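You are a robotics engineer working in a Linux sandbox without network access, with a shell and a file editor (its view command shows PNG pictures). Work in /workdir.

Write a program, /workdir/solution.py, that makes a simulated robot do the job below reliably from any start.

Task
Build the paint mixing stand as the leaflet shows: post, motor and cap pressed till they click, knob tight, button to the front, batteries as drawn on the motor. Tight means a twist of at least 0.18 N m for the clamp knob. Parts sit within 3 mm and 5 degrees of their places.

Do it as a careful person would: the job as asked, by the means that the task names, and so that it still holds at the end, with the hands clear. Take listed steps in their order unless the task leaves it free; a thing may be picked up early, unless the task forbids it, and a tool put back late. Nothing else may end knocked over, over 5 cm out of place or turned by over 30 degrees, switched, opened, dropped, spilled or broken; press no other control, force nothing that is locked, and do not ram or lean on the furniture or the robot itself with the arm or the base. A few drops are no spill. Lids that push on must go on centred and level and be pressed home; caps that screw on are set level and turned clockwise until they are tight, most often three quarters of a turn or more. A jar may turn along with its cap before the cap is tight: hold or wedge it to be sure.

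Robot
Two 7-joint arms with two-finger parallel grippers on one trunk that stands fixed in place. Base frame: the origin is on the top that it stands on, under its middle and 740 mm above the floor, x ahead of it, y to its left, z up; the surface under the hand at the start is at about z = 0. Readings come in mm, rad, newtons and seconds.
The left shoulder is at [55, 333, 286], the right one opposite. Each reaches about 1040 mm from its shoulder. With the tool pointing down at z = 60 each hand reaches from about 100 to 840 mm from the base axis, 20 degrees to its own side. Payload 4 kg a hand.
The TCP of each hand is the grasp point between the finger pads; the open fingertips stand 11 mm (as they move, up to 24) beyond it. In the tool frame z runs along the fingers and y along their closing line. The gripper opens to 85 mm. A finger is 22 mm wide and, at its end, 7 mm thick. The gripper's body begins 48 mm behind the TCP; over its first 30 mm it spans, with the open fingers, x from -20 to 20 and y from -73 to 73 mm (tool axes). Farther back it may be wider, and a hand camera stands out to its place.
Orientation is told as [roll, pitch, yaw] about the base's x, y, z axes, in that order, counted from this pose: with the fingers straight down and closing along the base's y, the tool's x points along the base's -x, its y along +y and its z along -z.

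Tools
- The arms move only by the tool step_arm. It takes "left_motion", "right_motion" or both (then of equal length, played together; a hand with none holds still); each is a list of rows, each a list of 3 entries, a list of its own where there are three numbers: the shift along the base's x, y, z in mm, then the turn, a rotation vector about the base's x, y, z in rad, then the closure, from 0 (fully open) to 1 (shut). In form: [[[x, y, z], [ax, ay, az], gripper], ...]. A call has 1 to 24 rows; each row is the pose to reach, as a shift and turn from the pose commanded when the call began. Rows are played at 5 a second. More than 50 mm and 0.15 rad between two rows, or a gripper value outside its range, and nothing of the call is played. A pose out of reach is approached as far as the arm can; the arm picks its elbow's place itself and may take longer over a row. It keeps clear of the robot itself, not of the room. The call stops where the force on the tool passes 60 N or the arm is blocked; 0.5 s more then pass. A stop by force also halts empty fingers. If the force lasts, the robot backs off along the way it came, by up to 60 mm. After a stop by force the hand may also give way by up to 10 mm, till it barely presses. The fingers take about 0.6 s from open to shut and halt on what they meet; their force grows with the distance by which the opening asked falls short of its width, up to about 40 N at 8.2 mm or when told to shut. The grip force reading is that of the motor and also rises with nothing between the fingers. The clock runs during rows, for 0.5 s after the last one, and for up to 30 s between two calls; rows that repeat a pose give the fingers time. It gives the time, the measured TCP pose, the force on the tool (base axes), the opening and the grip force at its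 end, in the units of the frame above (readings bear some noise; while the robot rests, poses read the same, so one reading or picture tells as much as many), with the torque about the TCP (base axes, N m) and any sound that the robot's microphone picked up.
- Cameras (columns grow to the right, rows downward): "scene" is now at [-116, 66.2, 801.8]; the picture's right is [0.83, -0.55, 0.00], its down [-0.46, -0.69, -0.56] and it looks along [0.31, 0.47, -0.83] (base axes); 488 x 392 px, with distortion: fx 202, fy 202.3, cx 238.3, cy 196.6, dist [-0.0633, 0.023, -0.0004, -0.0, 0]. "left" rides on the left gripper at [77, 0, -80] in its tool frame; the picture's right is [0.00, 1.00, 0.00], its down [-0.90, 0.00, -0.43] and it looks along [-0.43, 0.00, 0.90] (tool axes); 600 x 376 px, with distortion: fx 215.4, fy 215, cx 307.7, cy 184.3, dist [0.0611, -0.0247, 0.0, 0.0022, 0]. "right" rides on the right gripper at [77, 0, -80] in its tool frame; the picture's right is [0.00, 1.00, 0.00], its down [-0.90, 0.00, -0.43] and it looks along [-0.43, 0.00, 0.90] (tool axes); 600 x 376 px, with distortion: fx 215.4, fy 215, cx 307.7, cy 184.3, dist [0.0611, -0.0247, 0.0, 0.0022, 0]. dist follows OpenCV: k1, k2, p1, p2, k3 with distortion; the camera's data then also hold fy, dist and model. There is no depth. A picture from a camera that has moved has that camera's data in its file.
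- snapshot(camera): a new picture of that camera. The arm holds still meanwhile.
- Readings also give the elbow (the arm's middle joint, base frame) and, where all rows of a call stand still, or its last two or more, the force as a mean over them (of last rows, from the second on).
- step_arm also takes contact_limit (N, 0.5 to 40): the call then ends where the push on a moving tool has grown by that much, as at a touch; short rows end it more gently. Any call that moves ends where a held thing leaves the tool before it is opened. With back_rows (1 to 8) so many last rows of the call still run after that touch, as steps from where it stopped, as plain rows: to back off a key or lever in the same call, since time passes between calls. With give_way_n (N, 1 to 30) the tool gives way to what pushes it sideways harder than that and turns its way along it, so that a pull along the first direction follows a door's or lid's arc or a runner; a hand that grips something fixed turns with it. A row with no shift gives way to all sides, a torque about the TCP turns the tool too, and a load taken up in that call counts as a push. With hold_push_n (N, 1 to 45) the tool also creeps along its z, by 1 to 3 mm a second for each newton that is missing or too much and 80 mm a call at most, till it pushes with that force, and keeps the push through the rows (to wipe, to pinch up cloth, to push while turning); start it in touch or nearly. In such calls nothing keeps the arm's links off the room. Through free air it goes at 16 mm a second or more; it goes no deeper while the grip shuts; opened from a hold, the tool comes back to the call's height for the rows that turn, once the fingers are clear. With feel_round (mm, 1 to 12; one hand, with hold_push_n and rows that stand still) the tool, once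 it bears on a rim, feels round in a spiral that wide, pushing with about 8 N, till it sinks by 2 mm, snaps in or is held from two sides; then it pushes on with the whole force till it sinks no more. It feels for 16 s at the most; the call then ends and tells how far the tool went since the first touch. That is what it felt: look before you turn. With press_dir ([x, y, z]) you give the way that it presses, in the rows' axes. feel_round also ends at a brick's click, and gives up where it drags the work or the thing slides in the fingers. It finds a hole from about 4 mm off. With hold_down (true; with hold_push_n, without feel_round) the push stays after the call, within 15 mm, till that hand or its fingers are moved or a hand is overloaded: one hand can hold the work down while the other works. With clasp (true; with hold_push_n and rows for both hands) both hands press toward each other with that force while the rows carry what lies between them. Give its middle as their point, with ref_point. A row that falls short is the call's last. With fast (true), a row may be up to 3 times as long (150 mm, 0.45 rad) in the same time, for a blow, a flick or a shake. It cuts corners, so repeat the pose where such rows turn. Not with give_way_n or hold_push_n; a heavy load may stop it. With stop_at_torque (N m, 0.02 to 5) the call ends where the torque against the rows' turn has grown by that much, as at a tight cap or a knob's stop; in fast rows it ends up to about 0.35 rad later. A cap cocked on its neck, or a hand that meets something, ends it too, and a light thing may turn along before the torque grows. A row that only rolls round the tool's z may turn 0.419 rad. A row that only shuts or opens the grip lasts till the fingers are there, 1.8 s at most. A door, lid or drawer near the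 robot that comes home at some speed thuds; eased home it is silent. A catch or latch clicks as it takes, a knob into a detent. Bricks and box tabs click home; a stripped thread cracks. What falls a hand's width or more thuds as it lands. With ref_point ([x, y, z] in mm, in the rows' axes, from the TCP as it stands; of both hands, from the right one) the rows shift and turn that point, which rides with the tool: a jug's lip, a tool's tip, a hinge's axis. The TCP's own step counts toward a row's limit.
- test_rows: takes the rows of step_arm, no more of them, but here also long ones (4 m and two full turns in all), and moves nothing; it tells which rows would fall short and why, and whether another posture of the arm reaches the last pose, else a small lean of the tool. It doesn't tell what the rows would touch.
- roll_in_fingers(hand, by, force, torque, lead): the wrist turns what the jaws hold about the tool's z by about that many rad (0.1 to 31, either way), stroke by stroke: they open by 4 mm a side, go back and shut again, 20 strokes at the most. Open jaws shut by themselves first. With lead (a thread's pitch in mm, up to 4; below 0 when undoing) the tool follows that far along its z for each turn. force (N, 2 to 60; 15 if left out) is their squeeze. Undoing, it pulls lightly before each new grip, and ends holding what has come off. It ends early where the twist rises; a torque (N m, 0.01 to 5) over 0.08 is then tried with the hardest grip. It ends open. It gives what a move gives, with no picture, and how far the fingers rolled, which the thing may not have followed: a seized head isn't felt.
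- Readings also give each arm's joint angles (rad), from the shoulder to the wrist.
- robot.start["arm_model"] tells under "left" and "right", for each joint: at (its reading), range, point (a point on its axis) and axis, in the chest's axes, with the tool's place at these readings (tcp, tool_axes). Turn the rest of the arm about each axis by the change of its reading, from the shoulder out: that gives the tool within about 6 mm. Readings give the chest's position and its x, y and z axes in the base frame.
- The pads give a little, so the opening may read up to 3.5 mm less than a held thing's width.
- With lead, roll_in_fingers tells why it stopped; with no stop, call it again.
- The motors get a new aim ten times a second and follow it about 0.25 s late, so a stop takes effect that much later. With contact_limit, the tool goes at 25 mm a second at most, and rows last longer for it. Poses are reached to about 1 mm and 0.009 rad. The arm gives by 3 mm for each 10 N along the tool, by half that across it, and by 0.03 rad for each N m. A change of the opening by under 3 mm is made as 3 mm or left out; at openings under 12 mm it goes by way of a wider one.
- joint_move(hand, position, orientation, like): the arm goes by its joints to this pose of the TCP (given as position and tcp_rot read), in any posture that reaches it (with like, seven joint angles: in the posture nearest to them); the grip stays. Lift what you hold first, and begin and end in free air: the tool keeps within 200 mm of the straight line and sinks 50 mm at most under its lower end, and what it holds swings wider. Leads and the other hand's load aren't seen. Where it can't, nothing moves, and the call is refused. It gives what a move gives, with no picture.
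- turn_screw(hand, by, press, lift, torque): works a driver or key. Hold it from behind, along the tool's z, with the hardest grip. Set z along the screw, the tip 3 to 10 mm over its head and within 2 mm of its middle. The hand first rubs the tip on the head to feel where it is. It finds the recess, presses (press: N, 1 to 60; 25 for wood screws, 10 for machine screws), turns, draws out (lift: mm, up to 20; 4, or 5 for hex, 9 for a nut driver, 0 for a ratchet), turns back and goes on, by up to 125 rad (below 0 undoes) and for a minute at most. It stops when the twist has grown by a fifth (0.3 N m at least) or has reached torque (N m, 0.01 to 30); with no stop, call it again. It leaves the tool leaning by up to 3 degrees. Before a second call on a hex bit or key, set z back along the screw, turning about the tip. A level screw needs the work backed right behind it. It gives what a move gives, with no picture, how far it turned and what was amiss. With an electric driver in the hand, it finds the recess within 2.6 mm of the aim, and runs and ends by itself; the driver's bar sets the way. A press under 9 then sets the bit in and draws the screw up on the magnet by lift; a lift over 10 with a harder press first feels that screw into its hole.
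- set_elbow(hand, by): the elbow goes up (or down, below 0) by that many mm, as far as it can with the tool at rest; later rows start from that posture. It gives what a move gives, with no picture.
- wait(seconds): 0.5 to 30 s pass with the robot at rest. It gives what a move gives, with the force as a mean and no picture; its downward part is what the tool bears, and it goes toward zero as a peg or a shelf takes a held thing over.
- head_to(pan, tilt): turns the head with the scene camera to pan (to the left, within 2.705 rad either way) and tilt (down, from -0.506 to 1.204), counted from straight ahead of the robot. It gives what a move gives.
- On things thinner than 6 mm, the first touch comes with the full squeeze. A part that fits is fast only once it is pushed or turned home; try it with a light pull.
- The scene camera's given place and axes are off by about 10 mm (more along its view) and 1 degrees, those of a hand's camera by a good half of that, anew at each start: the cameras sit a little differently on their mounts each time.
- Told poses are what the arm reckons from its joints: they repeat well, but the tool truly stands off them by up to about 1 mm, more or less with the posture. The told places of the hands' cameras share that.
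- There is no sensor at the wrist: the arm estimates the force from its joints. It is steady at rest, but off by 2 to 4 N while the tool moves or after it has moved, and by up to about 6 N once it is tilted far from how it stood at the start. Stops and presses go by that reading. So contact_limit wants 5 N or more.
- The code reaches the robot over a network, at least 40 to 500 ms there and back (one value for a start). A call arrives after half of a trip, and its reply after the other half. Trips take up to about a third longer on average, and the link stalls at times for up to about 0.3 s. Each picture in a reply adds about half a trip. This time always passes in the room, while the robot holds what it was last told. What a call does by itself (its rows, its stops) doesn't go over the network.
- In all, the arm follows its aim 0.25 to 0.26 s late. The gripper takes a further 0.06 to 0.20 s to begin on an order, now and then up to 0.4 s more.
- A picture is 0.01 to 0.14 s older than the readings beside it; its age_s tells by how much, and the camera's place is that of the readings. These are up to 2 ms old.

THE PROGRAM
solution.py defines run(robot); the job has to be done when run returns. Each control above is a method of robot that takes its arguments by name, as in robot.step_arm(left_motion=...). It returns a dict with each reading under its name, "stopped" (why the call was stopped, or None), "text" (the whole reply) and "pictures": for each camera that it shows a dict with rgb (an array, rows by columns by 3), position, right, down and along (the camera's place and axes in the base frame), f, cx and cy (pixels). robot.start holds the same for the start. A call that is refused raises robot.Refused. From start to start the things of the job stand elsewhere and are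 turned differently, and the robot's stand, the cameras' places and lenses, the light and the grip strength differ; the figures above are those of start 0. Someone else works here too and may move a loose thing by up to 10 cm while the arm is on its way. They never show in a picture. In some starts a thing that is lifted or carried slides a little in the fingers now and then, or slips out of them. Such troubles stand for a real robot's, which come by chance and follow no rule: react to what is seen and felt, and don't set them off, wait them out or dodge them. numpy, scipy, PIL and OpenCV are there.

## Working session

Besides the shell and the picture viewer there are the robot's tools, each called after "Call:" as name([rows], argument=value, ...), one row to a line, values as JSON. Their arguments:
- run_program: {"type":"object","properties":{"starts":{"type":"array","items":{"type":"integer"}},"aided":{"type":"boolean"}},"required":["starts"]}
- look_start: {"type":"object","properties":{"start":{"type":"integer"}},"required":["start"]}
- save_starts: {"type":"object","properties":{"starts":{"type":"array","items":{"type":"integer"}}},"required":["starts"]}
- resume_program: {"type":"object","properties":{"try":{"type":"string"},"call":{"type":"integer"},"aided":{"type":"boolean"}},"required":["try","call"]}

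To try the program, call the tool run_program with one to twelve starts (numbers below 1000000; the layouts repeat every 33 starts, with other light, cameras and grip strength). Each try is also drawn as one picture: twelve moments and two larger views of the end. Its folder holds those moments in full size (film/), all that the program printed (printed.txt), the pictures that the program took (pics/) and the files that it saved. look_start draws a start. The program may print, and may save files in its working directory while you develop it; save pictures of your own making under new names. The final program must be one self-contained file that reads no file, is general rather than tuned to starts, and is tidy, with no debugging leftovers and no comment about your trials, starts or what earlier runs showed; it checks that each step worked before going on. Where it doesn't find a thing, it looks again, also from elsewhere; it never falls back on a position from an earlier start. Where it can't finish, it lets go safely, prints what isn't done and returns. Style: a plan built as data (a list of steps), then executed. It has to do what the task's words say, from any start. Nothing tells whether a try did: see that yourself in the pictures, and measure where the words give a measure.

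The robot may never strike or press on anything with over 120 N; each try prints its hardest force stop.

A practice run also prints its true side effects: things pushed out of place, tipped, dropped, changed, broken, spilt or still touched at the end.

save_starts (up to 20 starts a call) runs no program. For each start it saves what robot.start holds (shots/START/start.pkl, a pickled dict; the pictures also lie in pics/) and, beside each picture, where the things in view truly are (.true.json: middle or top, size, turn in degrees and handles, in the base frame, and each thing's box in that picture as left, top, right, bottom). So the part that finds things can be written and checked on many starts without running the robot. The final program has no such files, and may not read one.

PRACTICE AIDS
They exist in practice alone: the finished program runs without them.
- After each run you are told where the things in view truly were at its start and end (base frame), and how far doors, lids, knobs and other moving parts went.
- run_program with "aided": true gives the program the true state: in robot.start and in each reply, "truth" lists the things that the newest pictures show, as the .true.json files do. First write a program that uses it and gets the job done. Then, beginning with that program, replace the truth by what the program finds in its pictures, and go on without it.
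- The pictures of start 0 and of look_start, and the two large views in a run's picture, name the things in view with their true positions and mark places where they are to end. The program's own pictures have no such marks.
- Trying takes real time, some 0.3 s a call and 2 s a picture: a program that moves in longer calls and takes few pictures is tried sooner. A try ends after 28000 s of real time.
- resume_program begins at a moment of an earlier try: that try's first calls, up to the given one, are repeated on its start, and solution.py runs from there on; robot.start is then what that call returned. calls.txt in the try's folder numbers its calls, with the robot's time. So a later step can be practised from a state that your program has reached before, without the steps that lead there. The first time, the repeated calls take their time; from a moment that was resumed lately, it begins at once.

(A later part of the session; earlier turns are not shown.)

```bash
cd /workdir && cat src/g_hand.py src/h_plan.py
```

```text
# ----------------------------------------------------------------------------
# Moving a hand
# ----------------------------------------------------------------------------

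ROW_MM, ROW_DEGREES, CALL_ROWS = 44.0, 7.8, 22


class Setback(Exception):
    """Something went wrong that another attempt may put right."""


def expect_free(stopped):
    if stopped:
        raise Setback(f'a move was stopped: {stopped}')


class Link:
    """The robot, with its newest readings and the number of clicks heard so far."""

    def __init__(self, robot):
        self.robot, self.readings, self.clicks = robot, dict(robot.start), 0

    def call(self, control, **arguments):
        try:
            reply = getattr(self.robot, control)(**arguments)
        except self.robot.Refused as refusal:
            raise Setback(f'{control} was refused: {refusal}') from refusal
        self.readings.update(reply)
        self.clicks += any(line.startswith('heard') and ('snap' in line or 'click' in line)
                           for line in reply['text'].splitlines())
        return reply


def line(A, B):
    mm, degrees = gap(A, B)
    return np.array([blend(A, B, t) for t in np.linspace(0, 1, 2 + int(max(mm / 15, degrees / 4)))])


def paced(leg, pace):
    """Runs of rows along a leg of poses; each run starts and ends gently and fits into one call."""
    steps = np.array([gap(A, B) for A, B in zip(leg, leg[1:])]).reshape(-1, 2) / [ROW_MM, ROW_DEGREES] / pace
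    along = np.r_[0, np.cumsum(steps.max(1))]
    if along[-1] < 1e-3:
        return []
    runs = math.ceil(along[-1] / (CALL_ROWS - 2))
    rows = np.arange(math.ceil(along[-1] / runs + 1.6))
    speed = np.minimum(np.minimum(rows + 1, len(rows) - rows) / 2.5, 1)
    marks = (np.arange(runs)[:, None] + np.cumsum(speed) / speed.sum()) * along[-1] / runs
    index = np.minimum(np.interp(marks, along, np.arange(len(leg))), len(leg) - 1 - 1e-9)
    return [[blend(leg[int(i)], leg[int(i) + 1], i % 1) for i in run] for run in index]


@dataclass
class Load:
    """A thing in the fingers: its pose in the tool frame as last measured and as expected, and where it came from."""
    thing: Thing
    grasp: np.ndarray
    expected: np.ndarray
    origin: np.ndarray
    carry: 'Carry'


class Hand:
    def __init__(self, link, side):
        self.link, self.side = link, side
        chest = pose(link.readings['chest position'], np.array(link.readings['chest axes'], float).T)
        self.chain = Chain(link.readings['arm_model'][side], chest)
        self.aim, self.asked = self.tool, min(self.opening, FULL_OPENING)
        self.load = None

    def read(self, name):
        return np.array(self.link.readings[f'{self.side}_{name}'], float)

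    @property
    def tool(self):
        return pose(self.read('position'), Rotation.from_euler('xyz', self.read('tcp_rot')).as_matrix() @ TOOL_DOWN)

    @property
    def joints(self):
        return self.read('joint angles')

    @property
    def opening(self):
        return float(self.read('width'))

    @property
    def holding(self):
        return self.opening > self.asked + 1

    def command(self, control, **arguments):
        """A control that moves this hand in a way of its own."""
        reply = self.link.call(control, hand=self.side, **arguments)
        self.aim = self.tool
        return reply

    def play(self, poses, **options):
        """One call through the poses. Returns why it stopped early, or None."""
        closure = 1 - self.asked / FULL_OPENING
        rows = [[(T[:3, 3] - self.aim[:3, 3]).tolist(), rotation_between(self.aim, T).tolist(), closure] for T in poses]
        stopped = self.link.call('step_arm', **{f'{self.side}_motion': rows}, **options)['stopped']
        astray = stopped or 'hold_push_n' in options or gap(poses[-1], self.tool)[0] > 2.5
        self.aim = self.tool if astray else blend(poses[-1], self.tool, 0.3)
        return stopped

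    def follow(self, legs, pace=1.0, **options):
        """Goes along the legs. Returns why it stopped early, or None."""
        calls = [[]]
        for run in (run for leg in legs for run in paced(leg, pace)):
            if len(calls[-1]) + len(run) > CALL_ROWS:
                calls.append([])
            calls[-1] += run
        for poses in filter(None, calls):
            stopped = self.play(poses, **options)
            if stopped:
                return stopped
        return None

    def go(self, goal, pace=1.0, **options):
        return self.follow([line(self.aim, goal)], pace, **options)

    def stay(self, rows=2, **options):
        return self.play([self.aim] * rows, **options)

    def press(self, force, rows, **options):
        """Pushes straight down for a while."""
        return self.stay(rows, hold_push_n=force, press_dir=[0.0, 0.0, -1.0], **options)

    def open_to(self, opening):
        opening = float(np.clip(opening, 0, FULL_OPENING))
        if abs(opening - self.asked) > 1:
            self.asked = opening
            for _ in range(4):
                self.stay()
                if abs(self.opening - opening) < 1.5 or (self.holding and self.read('finger_force') > 4):
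                    break
# ----------------------------------------------------------------------------
# Planning: paths, places to look from, grips
# ----------------------------------------------------------------------------

LEAST_SLACK, LEAST_ROOM = 0.1, 1.5
APPROACHES = ((7.0, False), (7.0, True), (4.0, False), (4.0, True))
STAND_OFF = 75.0
LEVELS, OVERHEAD = (0, 120, 200, 260, 330, 400, 470), 200
ASIDES = ((0, 0), (70, 0), (-70, 0), (0, 70), (0, -70), (60, 60), (60, -60))
PARKING = {'left': (150, 690, 390), 'right': (320, -600, 390)}


@dataclass
class Hold:
    """A pose of the tool at a part, with the opening to come or go with and the pose to come from or go to."""
    tool: np.ndarray
    opening: float
    stand_off: np.ndarray


@dataclass
class Carry:
    """One hand's way with a part, from picking it up to putting it down."""
    hand: Hand
    grip: Grip
    pick: Hold
    place: Hold
    merit: float

    @property
    def goal(self):
        return self.place.tool @ inverse(self.grip.tool)


def raised(T, height):
    return shift(z=height) @ T


def stand_off(tool, upward, distance):
    return raised(tool, distance) if upward else tool @ shift(z=-distance)


def hold_at(tool, width, approach):
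    finger_gap, upward = APPROACHES[approach]
    return Hold(tool, width + 2 * finger_gap, stand_off(tool, upward, STAND_OFF))


def height_to_clear(world, kind, T):
    """How far a part at pose T has to rise to be clear of what it stands in or among."""
    heights = np.arange(30, 181, 10)
    room = kind.cloud.clearance(np.array([raised(T, h) for h in heights]), world.distance, 15)
    return float(heights[np.argmax(room >= min(12, room.max()))])


class Reach:
    """What one hand can do in a world, the other hand being parked or in the posture given."""

    def __init__(self, hand, other, world, posture=None):
        self.hand, self.chain = hand, hand.chain
        self.world = world.among(other.chain.spheres(parked(other) if posture is None else posture))

    def slack(self, tools):
        q, reached = self.chain.postures(tools)
        return q, np.where(reached, self.chain.slack(q), -1.0)

    def room(self, tools, q, opening, load=None, enough=12.0):
        """The least clearance of the gripper, the arm and the load (a kind and its grasp) at each tool pose."""
        least = gripper_cloud(round(min(opening, FULL_OPENING))).clearance(tools, self.world.distance, enough)
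        links = self.chain.links(q)
        away = self.world.distance(links[:, 2:].reshape(-1, 3), LINK_RADIUS + enough, TRUNK)
        least = np.minimum(least, away.reshape(len(q), -1).min(1) - LINK_RADIUS)
        hand = HAND_SPHERES[:, :3] @ tools[:, :3, :3].transpose(0, 2, 1) + tools[:, None, :3, 3]
        own = np.linalg.norm(hand[:, :, None] - links[:, None, :5], axis=-1) - HAND_SPHERES[:, 3:] - LINK_RADIUS
        least = np.minimum(least, own.min((1, 2)) + 10)
        if load:
            least = np.minimum(least, load[0].cloud.clearance(tools @ load[1], self.world.distance, enough))
        return least

    def allows(self, tools, opening, load=None, room=LEAST_ROOM):
        """Whether the hand reaches all these poses with some room to spare."""
        q, slack = self.slack(tools)
        return slack.min() > 0.05 and self.room(tools, q, opening, load).min() > room

    def rise(self, start, level, aside):
        """Poses from start, after a step aside, up to a level as far as the arm can; a stretched arm draws in."""
        step = line(start, shift(*aside) @ start) if any(aside) else start[None]
        tools = np.array([raised(step[-1], h) for h in np.arange(0, max(level - start[2, 3], 0) + 1, 15)])
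        wrist = wrist_of(tools) - self.chain.shoulder
        reach = max(np.linalg.norm(wrist[0]), 690)
        allowed = np.sqrt(np.maximum(reach ** 2 - wrist[:, 2] ** 2, 0)) / np.linalg.norm(wrist[:, :2], axis=1)
        tools[:, :2, 3] -= wrist[:, :2] * np.maximum(1 - allowed, 0)[:, None]
        tools = np.concatenate([step[:-1], tools])
        q, slack = self.slack(tools)
        fine = (slack >= min(slack[0], 0.15) - 0.03) & (np.abs(q - q[0]).max(1) < 2)
        count = max(int(np.cumprod(fine).sum()), 1)
        return tools[:count], q[:count]

    def way_up(self, start, level, opening, load, asides):
        """The rise from start that ends with the most room, or None if each would touch something."""
        best, best_room = None, -np.inf
        for aside in asides:
            tools, q = self.rise(start, level, aside)
            room = self.room(tools, q, opening, load, 25)
            if room.min() >= min(room[0], 6) - 2 and room[-1] > best_room + 3:
                best, best_room = (tools, q), room[-1]
            if best_room > 21:
                break
        return best

    def swings(self, A, B, qa, qb, level):
        """Ways from A to B by turning the joints evenly: straight, or by a high posture halfway."""
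        halfway = (qa + qb) / 2
        halfway[1:6] = 0.15, 0, 1.45, 0, 1.54
        for corners in ([qa, qb], [qa, halfway, qb]):
            q = np.concatenate([np.linspace(a, b, 2 + int(np.abs(a - b).max() / 0.05))[k > 0:]
                                for k, (a, b) in enumerate(zip(corners, corners[1:]))])
            tools = self.chain.forward(q)[0]
            tools[0], tools[-1] = A, B
            if level:
                tools = kept_level(tools)
                q, slack = self.slack(tools)
                if slack[1:-1].min(initial=1) < 0.05 or np.abs(np.diff(q, axis=0)).max() > 1:
                    continue
            yield tools, q

    def path(self, start, goal, opening, load=None, wrist=None, least=11.0):
        """Legs of poses that lead from start to goal clear of everything, or None.

        An empty hand goes over the tops of all loose things where it can, as they may have been moved."""
        lowest = 0 if load or gap(start, goal)[0] < 40 else OVERHEAD
        best, best_room = None, least - 3
        tried = set()
        for asides, level in itertools.product((ASIDES[:1], ASIDES), sorted(LEVELS, key=lambda level: level < lowest)):
            if best_room > 11 and asides is ASIDES:
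                break
            ways = [self.way_up(end, level, opening, load, asides) for end in (start, goal)]
            if None in ways:
                continue
            (up, qu), (down, qd) = ways
            if (up.tobytes(), down.tobytes()) in tried:
                continue
            tried.add((up.tobytes(), down.tobytes()))
            if wrist is not None:
                qu[:, 6] += np.rint((wrist - qu[0, 6]) / (2 * math.pi)) * 2 * math.pi
            for swing, q in self.swings(up[-1], down[-1], qu[-1], qd[-1], load and load[0].level):
                room = self.room(swing, q, opening, load, 25).min()
                if room > best_room + 3:
                    best, best_room = [up, swing, down[::-1]], room
                if best_room > 21:
                    return best
        return best

    def rate(self, kind, T, tools, widths):
        """How good each tool pose is for taking or leaving a part at T, and the best of the APPROACHES to it."""
        lift = height_to_clear(self.world, kind, T)
        merit, approach = np.full(len(tools), -np.inf), np.zeros(len(tools), int)
        slack, q = np.ones(len(tools)), np.zeros((len(tools), 7))

        def reachable(stage, at):
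            there, here = self.slack(stage[at])
            return np.where(np.abs(there - q[at]).max(1) < 2, here, -1)

        def narrowed(at, room, stages, opening):
            for stage in stages:
                if len(at):
                    room[at] = np.minimum(room[at], self.room(stage[at], q[at], opening))
                    at = at[room[at] > LEAST_ROOM]
            return at

        at = np.flatnonzero(tools[:, 2, 2] < 0.1)
        if len(at):
            q[at], slack[at] = self.slack(tools[at])
        for width in np.unique(widths[at]):
            room = np.full(len(tools), 12.0)
            stages = [tools, raised(tools, lift / 2), raised(tools, lift)]
            fine = narrowed(at[(widths[at] == width) & (slack[at] > LEAST_SLACK)], room, stages, width)
            if len(fine):
                slack[fine] = np.minimum(slack[fine], reachable(stages[-1], fine))
            for k, (finger_gap, upward) in enumerate(APPROACHES):
                stages = [stand_off(tools, upward, distance) for distance in (0, 15, 40, STAND_OFF)]
                wide, free = width + 2 * finger_gap, np.minimum(room, finger_gap + 3)
                left = fine[(slack[fine] > LEAST_SLACK) & (merit[fine] < 2.3)]
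                if upward:
                    left = left[tools[left, 2, 2] > -0.99]
                    for stage in stages[1:]:
                        left = left[gripper_cloud(round(wide)).clearance(
                            inverse(T) @ stage[left], lambda points, _: distance_to(kind.solids, points), 2) > 1]
                left = narrowed(left, free, stages, wide)
                if len(left):
                    least = np.minimum(slack[left], reachable(stages[-1], left))
                    value = (4 - 6 / (free[left] + 1) - 0.2 / (np.maximum(least, 0) + 0.05)
                             - 1.6 * np.abs(1 + tools[left, 2, 2]) ** 0.7 - 0.3 * upward)
                    better = (value > merit[left]) & (least > LEAST_SLACK)
                    merit[left[better]], approach[left[better]] = value[better], k
        return merit, approach


def vantages(point, distance):
    """Poses of the tool whose camera has a point in the clear part of its picture."""
    tools = np.array([tool_pose((0, 0, 0), yaw, pitch) for yaw in range(0, 360, 30) for pitch in (-28, -14, 0, 18)])
    cameras = tools @ CAMERA_MOUNT
    sights = unit(cameras[:, :3, 2] - 0.25 * cameras[:, :3, 1])
    tools[:, :3, 3] = point - distance * sights - cameras[:, :3, 3]
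    return tools, sights


def kept_level(tools):
    """The same path of the wrist, the tool only turning about the vertical."""
    turned = tools[:, :3, :3] @ tools[0, :3, :3].T
    yaw = np.unwrap(np.arctan2(turned[:, 1, 0] - turned[:, 0, 1], turned[:, 0, 0] + turned[:, 1, 1]))
    level = np.array([turn(Z, math.degrees(a)) @ tools[0] for a in yaw])
    rest = rotation_between(level[-1], tools[-1])
    level = np.array([nudge(np.r_[0, 0, 0, rest * t]) @ T for t, T in zip(np.linspace(0, 1, len(level)), level)])
    level[:, :3, 3] = wrist_of(tools) + level[:, :3, 2] * WRIST_BEHIND
    return level


def parked(hand):
    """The posture in which a hand waits, its wrist rolled as it is now."""
    q = hand.chain.postures(tool_pose(PARKING[hand.side], 90)[None])[0][0]
    q[6] = np.clip(hand.joints[6], -2.4, 2.4)
    return q


class Stop:
    """A part at rest in a world, and how well each hand and grip could hold it there."""

    def __init__(self, reaches, kind, T, wanted):
        self.reaches, self.kind, self.pose = reaches, kind, T
        self.tools = T @ kind.spins @ np.array([grip.tool for grip in kind.grips])[:, None]
        self.merit = np.full((len(reaches),) + self.tools.shape[:2], -np.inf)
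        self.approach = np.zeros(self.merit.shape, int)
        widths = np.array([grip.width for grip in kind.grips])
        for k, (reach, mine) in enumerate(zip(reaches, np.broadcast_to(wanted, self.merit.shape[:2]))):
            if mine.any():
                rated = reach.rate(kind, T, self.tools[mine].reshape(-1, 4, 4), np.repeat(widths[mine], kind.symmetry))
                self.merit[k, mine], self.approach[k, mine] = (a.reshape(-1, kind.symmetry) for a in rated)
        self.best = self.merit.max(2) - [grip.cost for grip in kind.grips]

    def holds(self, hand, grip, count=2):
        merit = self.merit[hand, grip]
        for spin in np.argsort(-merit)[:min(count, np.isfinite(merit).sum())]:
            yield hold_at(self.tools[grip, spin], self.kind.grips[grip].width, self.approach[hand, grip, spin])

    def lifted(self, hand, hold):
        return raised(hold.tool, height_to_clear(self.reaches[hand].world, self.kind, self.pose))

    def carry_to(self, other):
        """The best carry to the other stop for which there is a path, or None."""
        merits = weaker(self.best, other.best)
        for hand, k in leaders(merits, 3):
            reach, grip = other.reaches[hand], self.kind.grips[k]
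            for pick, place in itertools.product(self.holds(hand, k), other.holds(hand, k)):
                if reach.path(self.lifted(hand, pick), other.lifted(hand, place), grip.width, (self.kind, inverse(grip.tool))):
                    return Carry(reach.hand, grip, pick, place, merits[hand, k])
        return None


def weaker(a, b):
    """The merit of doing two things, one after the other."""
    return 0.8 * np.minimum(a, b) + 0.2 * np.maximum(a, b)


def leaders(merits, count):
    """The indexes of the highest finite merits."""
    return [np.unravel_index(index, merits.shape)
            for index in np.argsort(-merits.ravel())[:min(count, np.isfinite(merits).sum())]]


def reaches_in(hands, world):
    return [Reach(hand, other, world) for hand, other in (hands, hands[::-1])]


def ease_of_taking(hands, world, thing):
    """The merit of the best hold on a thing from which it can be carried off."""
    stop = Stop(reaches_in(hands, world.without(thing)), thing.kind, thing.pose, True)
    for hand, k in leaders(stop.best, 4):
        grip, away = thing.kind.grips[k], tool_pose(PARKING[hands[hand].side], 90)
        for hold in stop.holds(hand, k):
            if stop.reaches[hand].path(stop.lifted(hand, hold), away, grip.width, (thing.kind, inverse(grip.tool)), least=18):
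                return stop.best[hand, k]
    return -np.inf


def rests_between(kind, start, target):
    """Groups of rests by way of which a part can be turned from one pose to another, the last group first."""
    def like(T):
        return [rest for rest in kind.rests if ((rest @ kind.spins)[:, 2, :3] @ T[2, :3]).max() > 0.9]

    cosine = (start @ kind.spins)[:, 2, :3] @ target[2, :3]
    lying = [rest for rest in kind.rests if abs(rest[2, 2]) < 0.5]
    return list(filter(None, [like(target), lying if cosine.max() < -0.5 else [], like(start) if cosine.max() < 0.9 else []]))


def burden(merit):
    """What a carry costs: one for the lift itself, and more the less merit it has."""
    return 1 + 0.4 * np.maximum(3.3 - merit, 0) ** 2


def best_route(source, layers, ends, carries):
    """The cost and the carries of the best route from the source, by layers of stops, to one of the priced ends.

    The last layer comes first. Carries between stops are looked for only as they are needed, and are kept."""
    for _ in range(25 if ends else 0):
        costs, following = dict(ends), {}
        for layer in layers + [[source]]:
            ahead = list(costs)
            best, onward = np.array([stop.best for stop in ahead]), np.array(list(costs.values()))
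            for stop in layer:
                total = burden(weaker(stop.best, best).max((1, 2))) + onward
                total[[carries.get((stop, other), True) is None for other in ahead]] = np.inf
                if np.isfinite(total.min()):
                    costs[stop], following[stop] = total.min(), ahead[np.argmin(total)]
        route, stop = [], source
        while stop in following and all(route):
            way = stop, following[stop]
            if way not in carries:
                carries[way] = stop.carry_to(following[stop])
            route, stop = route + [carries[way]], following[stop]
        if all(route):
            return costs.get(source, np.inf), route
    return np.inf, []


def plan_carries(hands, world, thing, target, later=None, shunned=()):
    """The carries that bring a thing to its target, by way of free spots where it must; [] if there is no way.

    With later, a world to come, they end at a free spot from which one carry will do in that world."""
    kind = thing.kind
    now, then = (reaches_in(hands, each.without(thing)) for each in (world, later or world))
    source = Stop(now, kind, thing.pose, [[(hand, grip) not in shunned for grip in kind.grips] for hand in hands])
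    goal = Stop(then, kind, target, [grip.fits for grip in kind.grips])
    least = burden(source.best.max()) + burden(goal.best.max())
    if not np.isfinite(least):
        return []
    spots = world.plus(*(later.things if later else ())).without(thing).free_spots(8)
    groups = [[shift(*spot) @ turn(Z, yaw) @ rest for spot in spots for rest in rests
               for yaw in range(0, 360 // kind.symmetry if abs(rest[2, 2]) > 0.99 else 360, 30)]
              for rests in rests_between(kind, thing.pose, target)]
    layers, ends, carries = [], {goal: 0.0}, {}
    if later:
        merits = [(T, weaker(Stop(then, kind, T, np.isfinite(goal.best)).best, goal.best).max()) for T in groups.pop(0)]
        ends = {Stop(now, kind, T, True): burden(merit) for T, merit in merits if np.isfinite(merit)}
    cost, route = best_route(source, layers, ends, carries)
    for poses in groups:
        if cost < least + 1.5 * (len(layers) + bool(later)):
            break
        layers.append([Stop(now, kind, T, True) for T in poses])
        cost, route = best_route(source, layers, ends, carries)
    return route
```

```bash
cd /workdir && cat src/i_see.py src/j_find.py src/k_eyes.py
```

```text
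# ----------------------------------------------------------------------------
# Seeing: measuring things whose place is roughly known
# ----------------------------------------------------------------------------

POSTURE_SIGMA = (0.35, 0.35, 0.35, 0.05, 0.05, 0.05)


def on_table(mm, degrees):
    return mm, mm, 0.4, 0.1, 0.1, degrees


def place_of(thing, sigma):
    """A thing's pose as an unknown, with sigma along and about the base's axes."""
    return Unknown(thing.pose, sigma, inverse(thing.pose) @ shift(*thing.middle))


def screens(view, thing, others):
    """The triangles of those other things that may stand in front of a thing."""
    eye, found = view.camera[:3, 3], [np.zeros((0, 3, 3))]
    sight = thing.middle - eye
    for other in others:
        share = np.clip((other.middle - eye) @ sight / (sight @ sight), 0, 1)
        apart = np.linalg.norm(eye + share * sight - other.middle)
        if other is not thing and apart < other.kind.radius + share * thing.kind.radius:
            found.append(apply(other.pose, other.kind.shape.triangles))
    return np.concatenate(found)


def best_guise(thing, views, things, start, reaches, carrier=np.eye(4)):
    """The pose, seen from the carrier, at which a thing fits best; the share of its edges shown there; their number."""
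    fits = []
    for shape in thing.kind.guises:
        place = copy.copy(start)
        sightings = [Sighting(view, shape, (place,), screens(view, thing, things), carrier=carrier) for view in views]
        support = adjust(sightings, reaches)
        fits.append((place.pose, support, sum(sighting.count for sighting in sightings)))
    return max(fits, key=lambda fit: fit[1])


def measure(thing, views, things, sigma, reaches):
    """The best fit of a thing that rests on the table."""
    T, support, count = best_guise(thing, views, things, place_of(thing, sigma), reaches)
    return flattened(T, thing.pose), support, count


def measure_held(thing, grasp, view, things, sigma, reaches):
    """The best fit of a thing in the fingers: its pose in the tool frame, and the share of its edges shown."""
    return best_guise(thing, [view], things, Unknown(grasp, sigma, inverse(grasp)), reaches, view.tool)[:2]


def measure_stand(base, views, things, sigma, reaches):
    """The poses of the base and of all that is fitted on it, and the share of their edges that the views show."""
    places = {base: (place_of(base, sigma),)}

    def places_of(thing):
        if thing not in places:
            joint = thing.joint
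            places[thing] = places_of(joint.parent) + (Unknown(joint.seat, joint.play, shift(*joint.pivot)),)
        return places[thing]

    sightings = []
    for view in views:
        shake = Unknown(np.eye(4), POSTURE_SIGMA)
        sightings += [Sighting(view, thing.kind.shape, places_of(thing), screens(view, thing, things), (shake,))
                      for thing in things if thing.fitted]
    support = adjust(sightings, reaches)
    footing = flattened(places[base][0].pose, base.pose)
    return {thing: chained(chain[1:], footing) for thing, chain in places.items()}, support


def flattened(T, before):
    """Of a measured pose only the shift along the table and the turn about the vertical, from the pose before."""
    yaw = math.degrees(rotation_between(before, T)[2])
    return pose((*T[:2, 3], before[2, 3]), turn(Z, yaw)[:3, :3] @ before[:3, :3])


def sits(thing, views, things):
    """Whether the views show a fitted thing in its seat."""
    pivot = thing.joint.pivot
    T, support, _ = best_guise(thing, views, things, Unknown(thing.pose, (1.5, 1.5, 2.5, 2, 2, 2), shift(*pivot)), (8, 5, 3, 2))
    off = apply(T, pivot) - apply(thing.pose, pivot)
    return support > 0.36 and math.hypot(*off[:2]) < 3 and abs(off[2]) < 4 and gap(T, thing.pose)[1] < 6.5
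# ----------------------------------------------------------------------------
# Finding things anywhere on the table
# ----------------------------------------------------------------------------

# Logarithms of brightness, red / green and blue / green, less those of the table: means and spreads.
PAINTS = {
    'table': ((-0.05, 0.0, 0.005), (0.25, 0.025, 0.025)),
    'slate': ((-0.5, -0.05, 0.19), (0.45, 0.055, 0.05)),
    'black': ((-1.0, 0.07, 0.11), (0.3, 0.06, 0.045)),
    'white': ((0.1, 0.135, 0.1), (0.35, 0.04, 0.04)),
    'green': ((-0.25, -0.42, -0.25), (0.25, 0.17, 0.09)),
    'wood': ((-0.25, 0.33, -0.2), (0.3, 0.08, 0.07)),
    'orange': ((-0.4, 0.65, -0.5), (0.3, 0.2, 0.2)),
    'red': ((-0.6, 0.6, 0.03), (0.3, 0.28, 0.06)),
    'teal': ((-0.7, -0.25, 0.02), (0.22, 0.18, 0.04)),
}
TABLE = 0
STRIDE, LAYER = 4.0, 8.0


def tones(view):
    red, green, blue = np.log(view.smooth + 6).transpose(2, 0, 1)
    return np.dstack([(red + green + blue) / 3, red - green, blue - green])


def table_tone(views):
    """The tone that prevails in front of the robot."""
    x, y = np.meshgrid(np.arange(120, 430, 8), np.arange(-200, 380, 8))
    points = np.dstack([x, y, 0 * x]).reshape(-1, 3)
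    samples = []
    for view in views:
        uv, seen = view.project(points)
        samples.append(view.sample(tones(view), uv)[seen])
    return np.median(np.concatenate(samples), axis=0)


def sort_paints(view, table):
    """For each pixel, how likely each of the PAINTS is, from 0 to 255; all 0 where the robot shows."""
    tone = tones(view)
    blocked = view.blocked | view.cover([solid.skin(25)[:, None] + 6 * BALL[::9] for solid in TRUNK[:-1]])
    bare = (np.abs(tone - table) < (0.7, 0.04, 0.04)).all(2) & ~blocked
    tone -= np.median(tone[bare], axis=0) if bare.sum() > 2000 else table
    likely = np.dstack([(1 + (((tone - np.float32(mean)) / np.float32(spread)) ** 2).sum(2) / 6) ** -4.5 / np.prod(spread)
                        for mean, spread in PAINTS.values()]).astype(np.float32)
    view.paints = np.rint(255 * likely / (likely.sum(2, keepdims=True) + 8)).astype(np.uint8)
    view.clear = ~blocked


def paints_at(view, points):
    """The paints that a view shows at points, and how much say it has there."""
    uv, seen = view.project(points)
    u, v = np.rint(uv[seen]).astype(int).T
    sight = view.camera[:3, 3] - points[seen]
    paints, say = np.zeros((len(points), len(PAINTS)), np.float32), np.zeros(len(points), np.float32)
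    paints[seen] = view.paints[v, u] / np.float32(255)
    say[seen] = view.clear[v, u] * np.clip(unit(sight)[:, 2] - 0.45, 0, 0.35) / 0.35
    return paints, say


@functools.lru_cache(maxsize=None)
def spots(kind):
    """Points spread over a kind's faces, with their normals and colours."""
    a, b, c = kind.shape.triangles.transpose(1, 0, 2)
    normals = np.cross(b - a, c - a)
    area = np.cumsum(np.linalg.norm(normals, axis=1))
    face = np.searchsorted(area, (np.arange(500) + 0.5) / 500 * area[-1])
    shares = np.random.default_rng(0).dirichlet(np.ones(3), len(face))
    points = np.einsum('ij,ijk->ik', shares, kind.shape.triangles[face])
    return points, unit(normals[face]), np.array(kind.shape.colours)[face]


def painted(kind, T):
    """The spots of a kind at pose T with the indexes of their paints. Steel mirrors: it is white only face up."""
    points, normals, colours = spots(kind)
    normals = normals @ T[:3, :3].T
    colours = np.where((colours == 'steel') & (normals[:, 2] > 0.7), 'white', colours)
    index = np.array([list(PAINTS).index(colour) if colour in PAINTS else -1 for colour in colours])
    return apply(T, points[index >= 0]), normals[index >= 0], index[index >= 0]


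@functools.lru_cache(maxsize=None)
def template(kind, rest):
    """Points with paints and weights: on a resting thing for its paints, round it against them."""
    T = kind.rests[rest]
    triangles = apply(T, kind.shape.triangles)
    points, normals, paints = painted(kind, T)
    eyes = [2000 * apply(turn(Z, yaw) @ turn(Y, 32), Z) for yaw in range(0, 360, 45)] + [2000 * Z]
    shown = np.mean([np.maximum(normals @ unit(eye), 0) * ~hidden(eye, points, triangles) for eye in eyes], axis=0)
    own = [paint for paint in set(paints) if shown[paints == paint].sum() > 0.1 * shown.sum()]
    around = points + np.random.default_rng(0).normal(0, 9, (8,) + points.shape) * [1, 1, 0]
    around = around[:, np.isin(paints, own) & (shown > 0.1)].reshape(-1, 3)
    around = around[distance_to(kind.solids, apply(inverse(T), around)) > 5][:600]
    covered = np.mean([hidden(eye, around - 500 * unit(eye - around), triangles) for eye in eyes], axis=0)
    around = around[covered <= np.quantile(covered, 0.5)][:90]
    rows = []
    for paint in own:
        mine = np.flatnonzero(paints == paint)
        picked = mine[np.searchsorted(np.cumsum(shown[mine]), (np.arange(50) + 0.5) / 50 * shown[mine].sum())]
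        rows += [(*point, paint, 1 / 50 / len(own)) for point in points[picked]]
        rows += [(*point, paint, -0.5 / len(around)) for point in around]
    return np.array(rows + [(*point, TABLE, 0.3 / len(around)) for point in around])


class Census:
    """The share of each paint that the views show at the points of a grid over the table."""

    def __init__(self, views, low, high):
        self.views, self.low = views, np.asarray(low, float)
        self.grid = np.stack(np.meshgrid(*(np.arange(a, b, STRIDE) for a, b in zip(low, high)), indexing='ij'), -1)
        self.layers = {}

    def layer(self, k):
        if k not in self.layers:
            points = np.c_[self.grid.reshape(-1, 2), np.full(self.grid[..., 0].size, k * LAYER)]
            votes, voters = 0.0, 0.4
            for view in self.views:
                paints, say = paints_at(view, points)
                votes, voters = votes + paints.T * say, voters + say
            self.layers[k] = (votes / voters).reshape((-1,) + self.grid.shape[:2])
        return self.layers[k]

    def fit(self, rows, yaw):
        """How well a template, turned by yaw, fits at each point of the grid."""
        cells = np.rint(apply(turn(Z, yaw), rows[:, :3]) / [STRIDE, STRIDE, LAYER]).astype(int)
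        total = np.full(self.grid.shape[:2], -0.3, np.float32)
        for (i, j, k), paint, weight in zip(cells, rows[:, 3].astype(int), rows[:, 4].astype(np.float32)):
            here, there = ((slice(max(s * i, 0), min(s * i, 0) or None), slice(max(s * j, 0), min(s * j, 0) or None))
                           for s in (-1, 1))
            total[here] += weight * self.layer(k)[paint][there]
        return total

    def guesses(self, kind, taken, count, fallen=False):
        """The likeliest poses of a kind, apart from the things taken."""
        free = np.ones(self.grid.shape[:2], bool)
        for thing in taken:
            outline = apply(thing.pose, thing.kind.skin)
            outline = outline[outline[:, 2] < 30, :2]
            if len(outline):
                free &= cKDTree(outline).query(self.grid, distance_upper_bound=10)[0] > 6
        found = []
        for rest, T in enumerate(kind.rests if fallen else kind.rests[:len(kind.rests) - len(kind.odd_rests)]):
            rows = template(kind, rest)
            span = 360 / kind.symmetry if abs(T[2, 2]) > 0.99 else 360
            yaws = np.arange(0, span, max(min(math.degrees(8 / np.hypot(*rows[:, :2].T).max()), 15), 3))
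            best, turned = np.full(free.shape, -1.0), np.zeros(free.shape)
            for yaw in yaws:
                fit = self.fit(rows, yaw)
                turned[fit > best], best = yaw, np.maximum(best, fit)
            peaks = free & (best == ndimage.maximum_filter(np.where(free, best, -1), 9)) & (best > 0.03)
            peaks = sorted(map(tuple, np.argwhere(peaks)), key=lambda cell: -best[cell])[:count]
            found += [(best[cell], shift(*self.grid[cell]) @ turn(Z, turned[cell]), T) for cell in peaks]
        found = [item for item in found if item[0] > 0.4 * max(fit for fit, _, _ in found)]
        return [place @ turn(Z, flip) @ T for _, place, T in found for flip in ((0, 180) if kind.symmetry == 1 else (0,))]


def best_views(views, point, count):
    """The views that see a point from nearest."""
    shown = [view for view in views if paints_at(view, point[None])[1][0] > 0]
    return sorted(shown, key=lambda view: np.linalg.norm(view.camera[:3, 3] - point))[:count]


def agreement(thing, views, things, region=None, paint=None):
    """How much of a thing's faces, or of those in a region, the views show in their own or a given paint, and in all."""
    points, normals, paints = painted(thing.kind, thing.pose)
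    wanted = region is None or region.distance(apply(inverse(thing.pose), points)) < 0
    own = apply(thing.pose, thing.kind.shape.triangles)
    agreed = asked = 0.0
    for view in views:
        eye = view.camera[:3, 3]
        shown, say = paints_at(view, points)
        say *= wanted * np.maximum(np.einsum('ij,ij->i', normals, unit(eye - points)), 0) ** 2
        say[say > 0] *= ~hidden(eye, points[say > 0], np.concatenate([own, screens(view, thing, things)]))
        agreed, asked = agreed + say @ shown[np.arange(len(paints)), paints if paint is None else paint], asked + say.sum()
    return agreed, asked


def likeness(thing, views, things):
    agreed, asked = agreement(thing, views, things)
    return agreed / (asked + 0.5)


def bareness(thing, views, things):
    """The share of a thing's faces in whose place the views show the table."""
    agreed, asked = agreement(thing, views, things, paint=TABLE)
    return agreed / (asked + 4)


def twin_lead(thing, views, things):
    """How much more the views look like a thing's twin than like the thing, from -0.5 to 0.5."""
    if thing.kind.twin is None:
        return 0.0
    others = [other for other in things if other is not thing]
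    (own, here), (twin, there) = (agreement(Thing(thing.kind, T), views, others, thing.kind.telltale)
                                  for T in (thing.pose, thing.pose @ thing.kind.twin))
    return ((twin - 0.45 * there) - (own - 0.45 * here)) / (here + there + 2)


def identify(kind, guesses, views, things):
    """The thing that fits best of all that the guesses lead to, or None if none fits well."""
    best, best_score = None, 0.25 if kind is BASE else 0.42
    reaches = [reach for reach in (24, 16, 11, 7, 4, 2.5, 2) if reach <= max(kind.radius / 9, 7)]
    for guess in guesses:
        thing = Thing(kind, guess)
        near = best_views(views, thing.middle, 7)
        if len(near) > 1:
            thing.pose, support, _ = measure(thing, near, things, on_table(max(kind.radius / 8, 6), 10), reaches)
            if twin_lead(thing, near, things) > 0:
                thing.pose = thing.pose @ kind.twin
            score = support * math.sqrt(likeness(thing, near, things))
            if score > best_score and not any(overlap(thing, other) for other in things):
                best, best_score = thing, score
    return best


def overlap(thing, other):
    if other.kind is not thing.kind and (other.fitted or other.kind is HOLDER) and thing.middle[2] > 25:
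        return False
    return distance_to(other.kind.solids, apply(inverse(other.pose), thing.middle)) < 0


def find(kinds, views, things, low, high, hints=(), fallen=()):
    """Adds to the things what it finds of the kinds, between two corners or where a hint has one."""
    census = Census(views, np.maximum(low, GRID_LOW), np.minimum(high, GRID_HIGH))
    for kind in kinds:
        guesses = [hint.pose for hint in hints if hint.kind is kind]
        guesses += [other.pose @ seat for other in things if other.kind is HOLDER for seat in IN_HOLDER.get(kind, ())]
        things += filter(None, [identify(kind, guesses + census.guesses(kind, things, 4, kind in fallen), views, things)])


def carve(views, things):
    """The clutter: what, rising from the table, keeps all views from seeing the table behind it."""
    cells = Clutter.cells()
    levels = np.r_[0, np.arange(1.5 * CELL, TALLEST, CELL)]
    points = np.concatenate([np.dstack([cells, np.full(cells.shape[:2], z)])[None] for z in levels])
    asked, through = np.zeros((2, points[..., 0].size))
    for view in views:
        known = view.cover([apply(thing.pose, solid.skin(30))[:, None] + 2 * BALL[::9]
                            for thing in things for solid in thing.kind.solids])
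        table = ndimage.binary_erosion(view.paints[..., TABLE] > 150) & ~known
        uv, seen = view.project(points.reshape(-1, 3))
        u, v = np.rint(uv[seen]).astype(int).T
        asked[seen] += view.clear[v, u] & ~known[v, u]
        through[seen] += view.clear[v, u] & table[v, u]
    empty = (through > 0.2 * asked).reshape(points.shape[:3])
    bare = empty[0].copy()
    standing = np.cumprod(~empty, axis=0).sum(0)
    heights = np.where(standing > 1, (standing + 0.5) * CELL, 0)
    outlines = [apply(thing.pose, thing.kind.skin) for thing in things] + [solid.skin(10) for solid in TRUNK[:5]]
    explained = cKDTree(np.concatenate(outlines)[:, :2]).query(cells, distance_upper_bound=20)[0] < 16
    rows, columns = (np.flatnonzero(ndimage.binary_opening(bare, iterations=2).any(axis)) for axis in (1, 0))
    beyond = np.ones_like(bare)
    beyond[rows[0] + 2:, :columns[-1] - 1] = False
    heights[explained | beyond] = 0
    heights[(heights < 40) & (ndimage.convolve((heights > 0).astype(int), np.ones((3, 3), int)) < 3)] = 0
    return Clutter(heights, (heights == 0) & ~beyond)
# ----------------------------------------------------------------------------
# The hands' cameras
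# ----------------------------------------------------------------------------

MOUNT_SIGMA = (6, 6, 6, 0.7, 0.7, 0.7)


class Eyes:
    def __init__(self, link, hands):
        self.link, self.hands = link, hands
        self.mounts = {hand.side: np.eye(4) for hand in hands}
        self.margin, self.tables = 8.0, {}

    def snap(self, hand):
        picture = self.link.call('snapshot', camera=hand.side)['pictures'][hand.side]
        spheres = np.concatenate([each.chain.spheres(each.joints, each is not hand) for each in self.hands])
        return self.develop(View(picture, hand.side, hand.tool, hand.opening, spheres))

    def develop(self, view):
        view.mount(self.mounts[view.side], self.margin)
        if view.side in self.tables:
            sort_paints(view, self.tables[view.side])
        return view

    def learn_table(self, views):
        """Learns the colour in which each camera shows the table."""
        for side in {view.side for view in views}:
            self.tables[side] = table_tone([view for view in views if view.side == side])
        for view in views:
            self.develop(view)

    def calibrate(self, views, things):
        """Finds how the cameras sit on their mounts, together with the places of the things."""
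        errors = {side: Unknown(np.eye(4), MOUNT_SIGMA) for side in self.mounts}
        places = {thing: place_of(thing, on_table(5, 4)) for thing in things}
        sightings = []
        for view in views:
            shake = Unknown(np.eye(4), POSTURE_SIGMA)
            sightings += [Sighting(view, thing.kind.shape, (place,), screens(view, thing, things), (errors[view.side], shake))
                          for thing, place in places.items() if view.project(thing.middle)[1]]
        adjust(sightings, (12, 8, 5, 3, 2, 2))
        for thing, place in places.items():
            thing.pose = flattened(place.pose, thing.pose)
        self.mounts, self.margin = {side: self.mounts[side] @ errors[side].pose for side in errors}, 1.5
        for view in views:
            self.develop(view)
```

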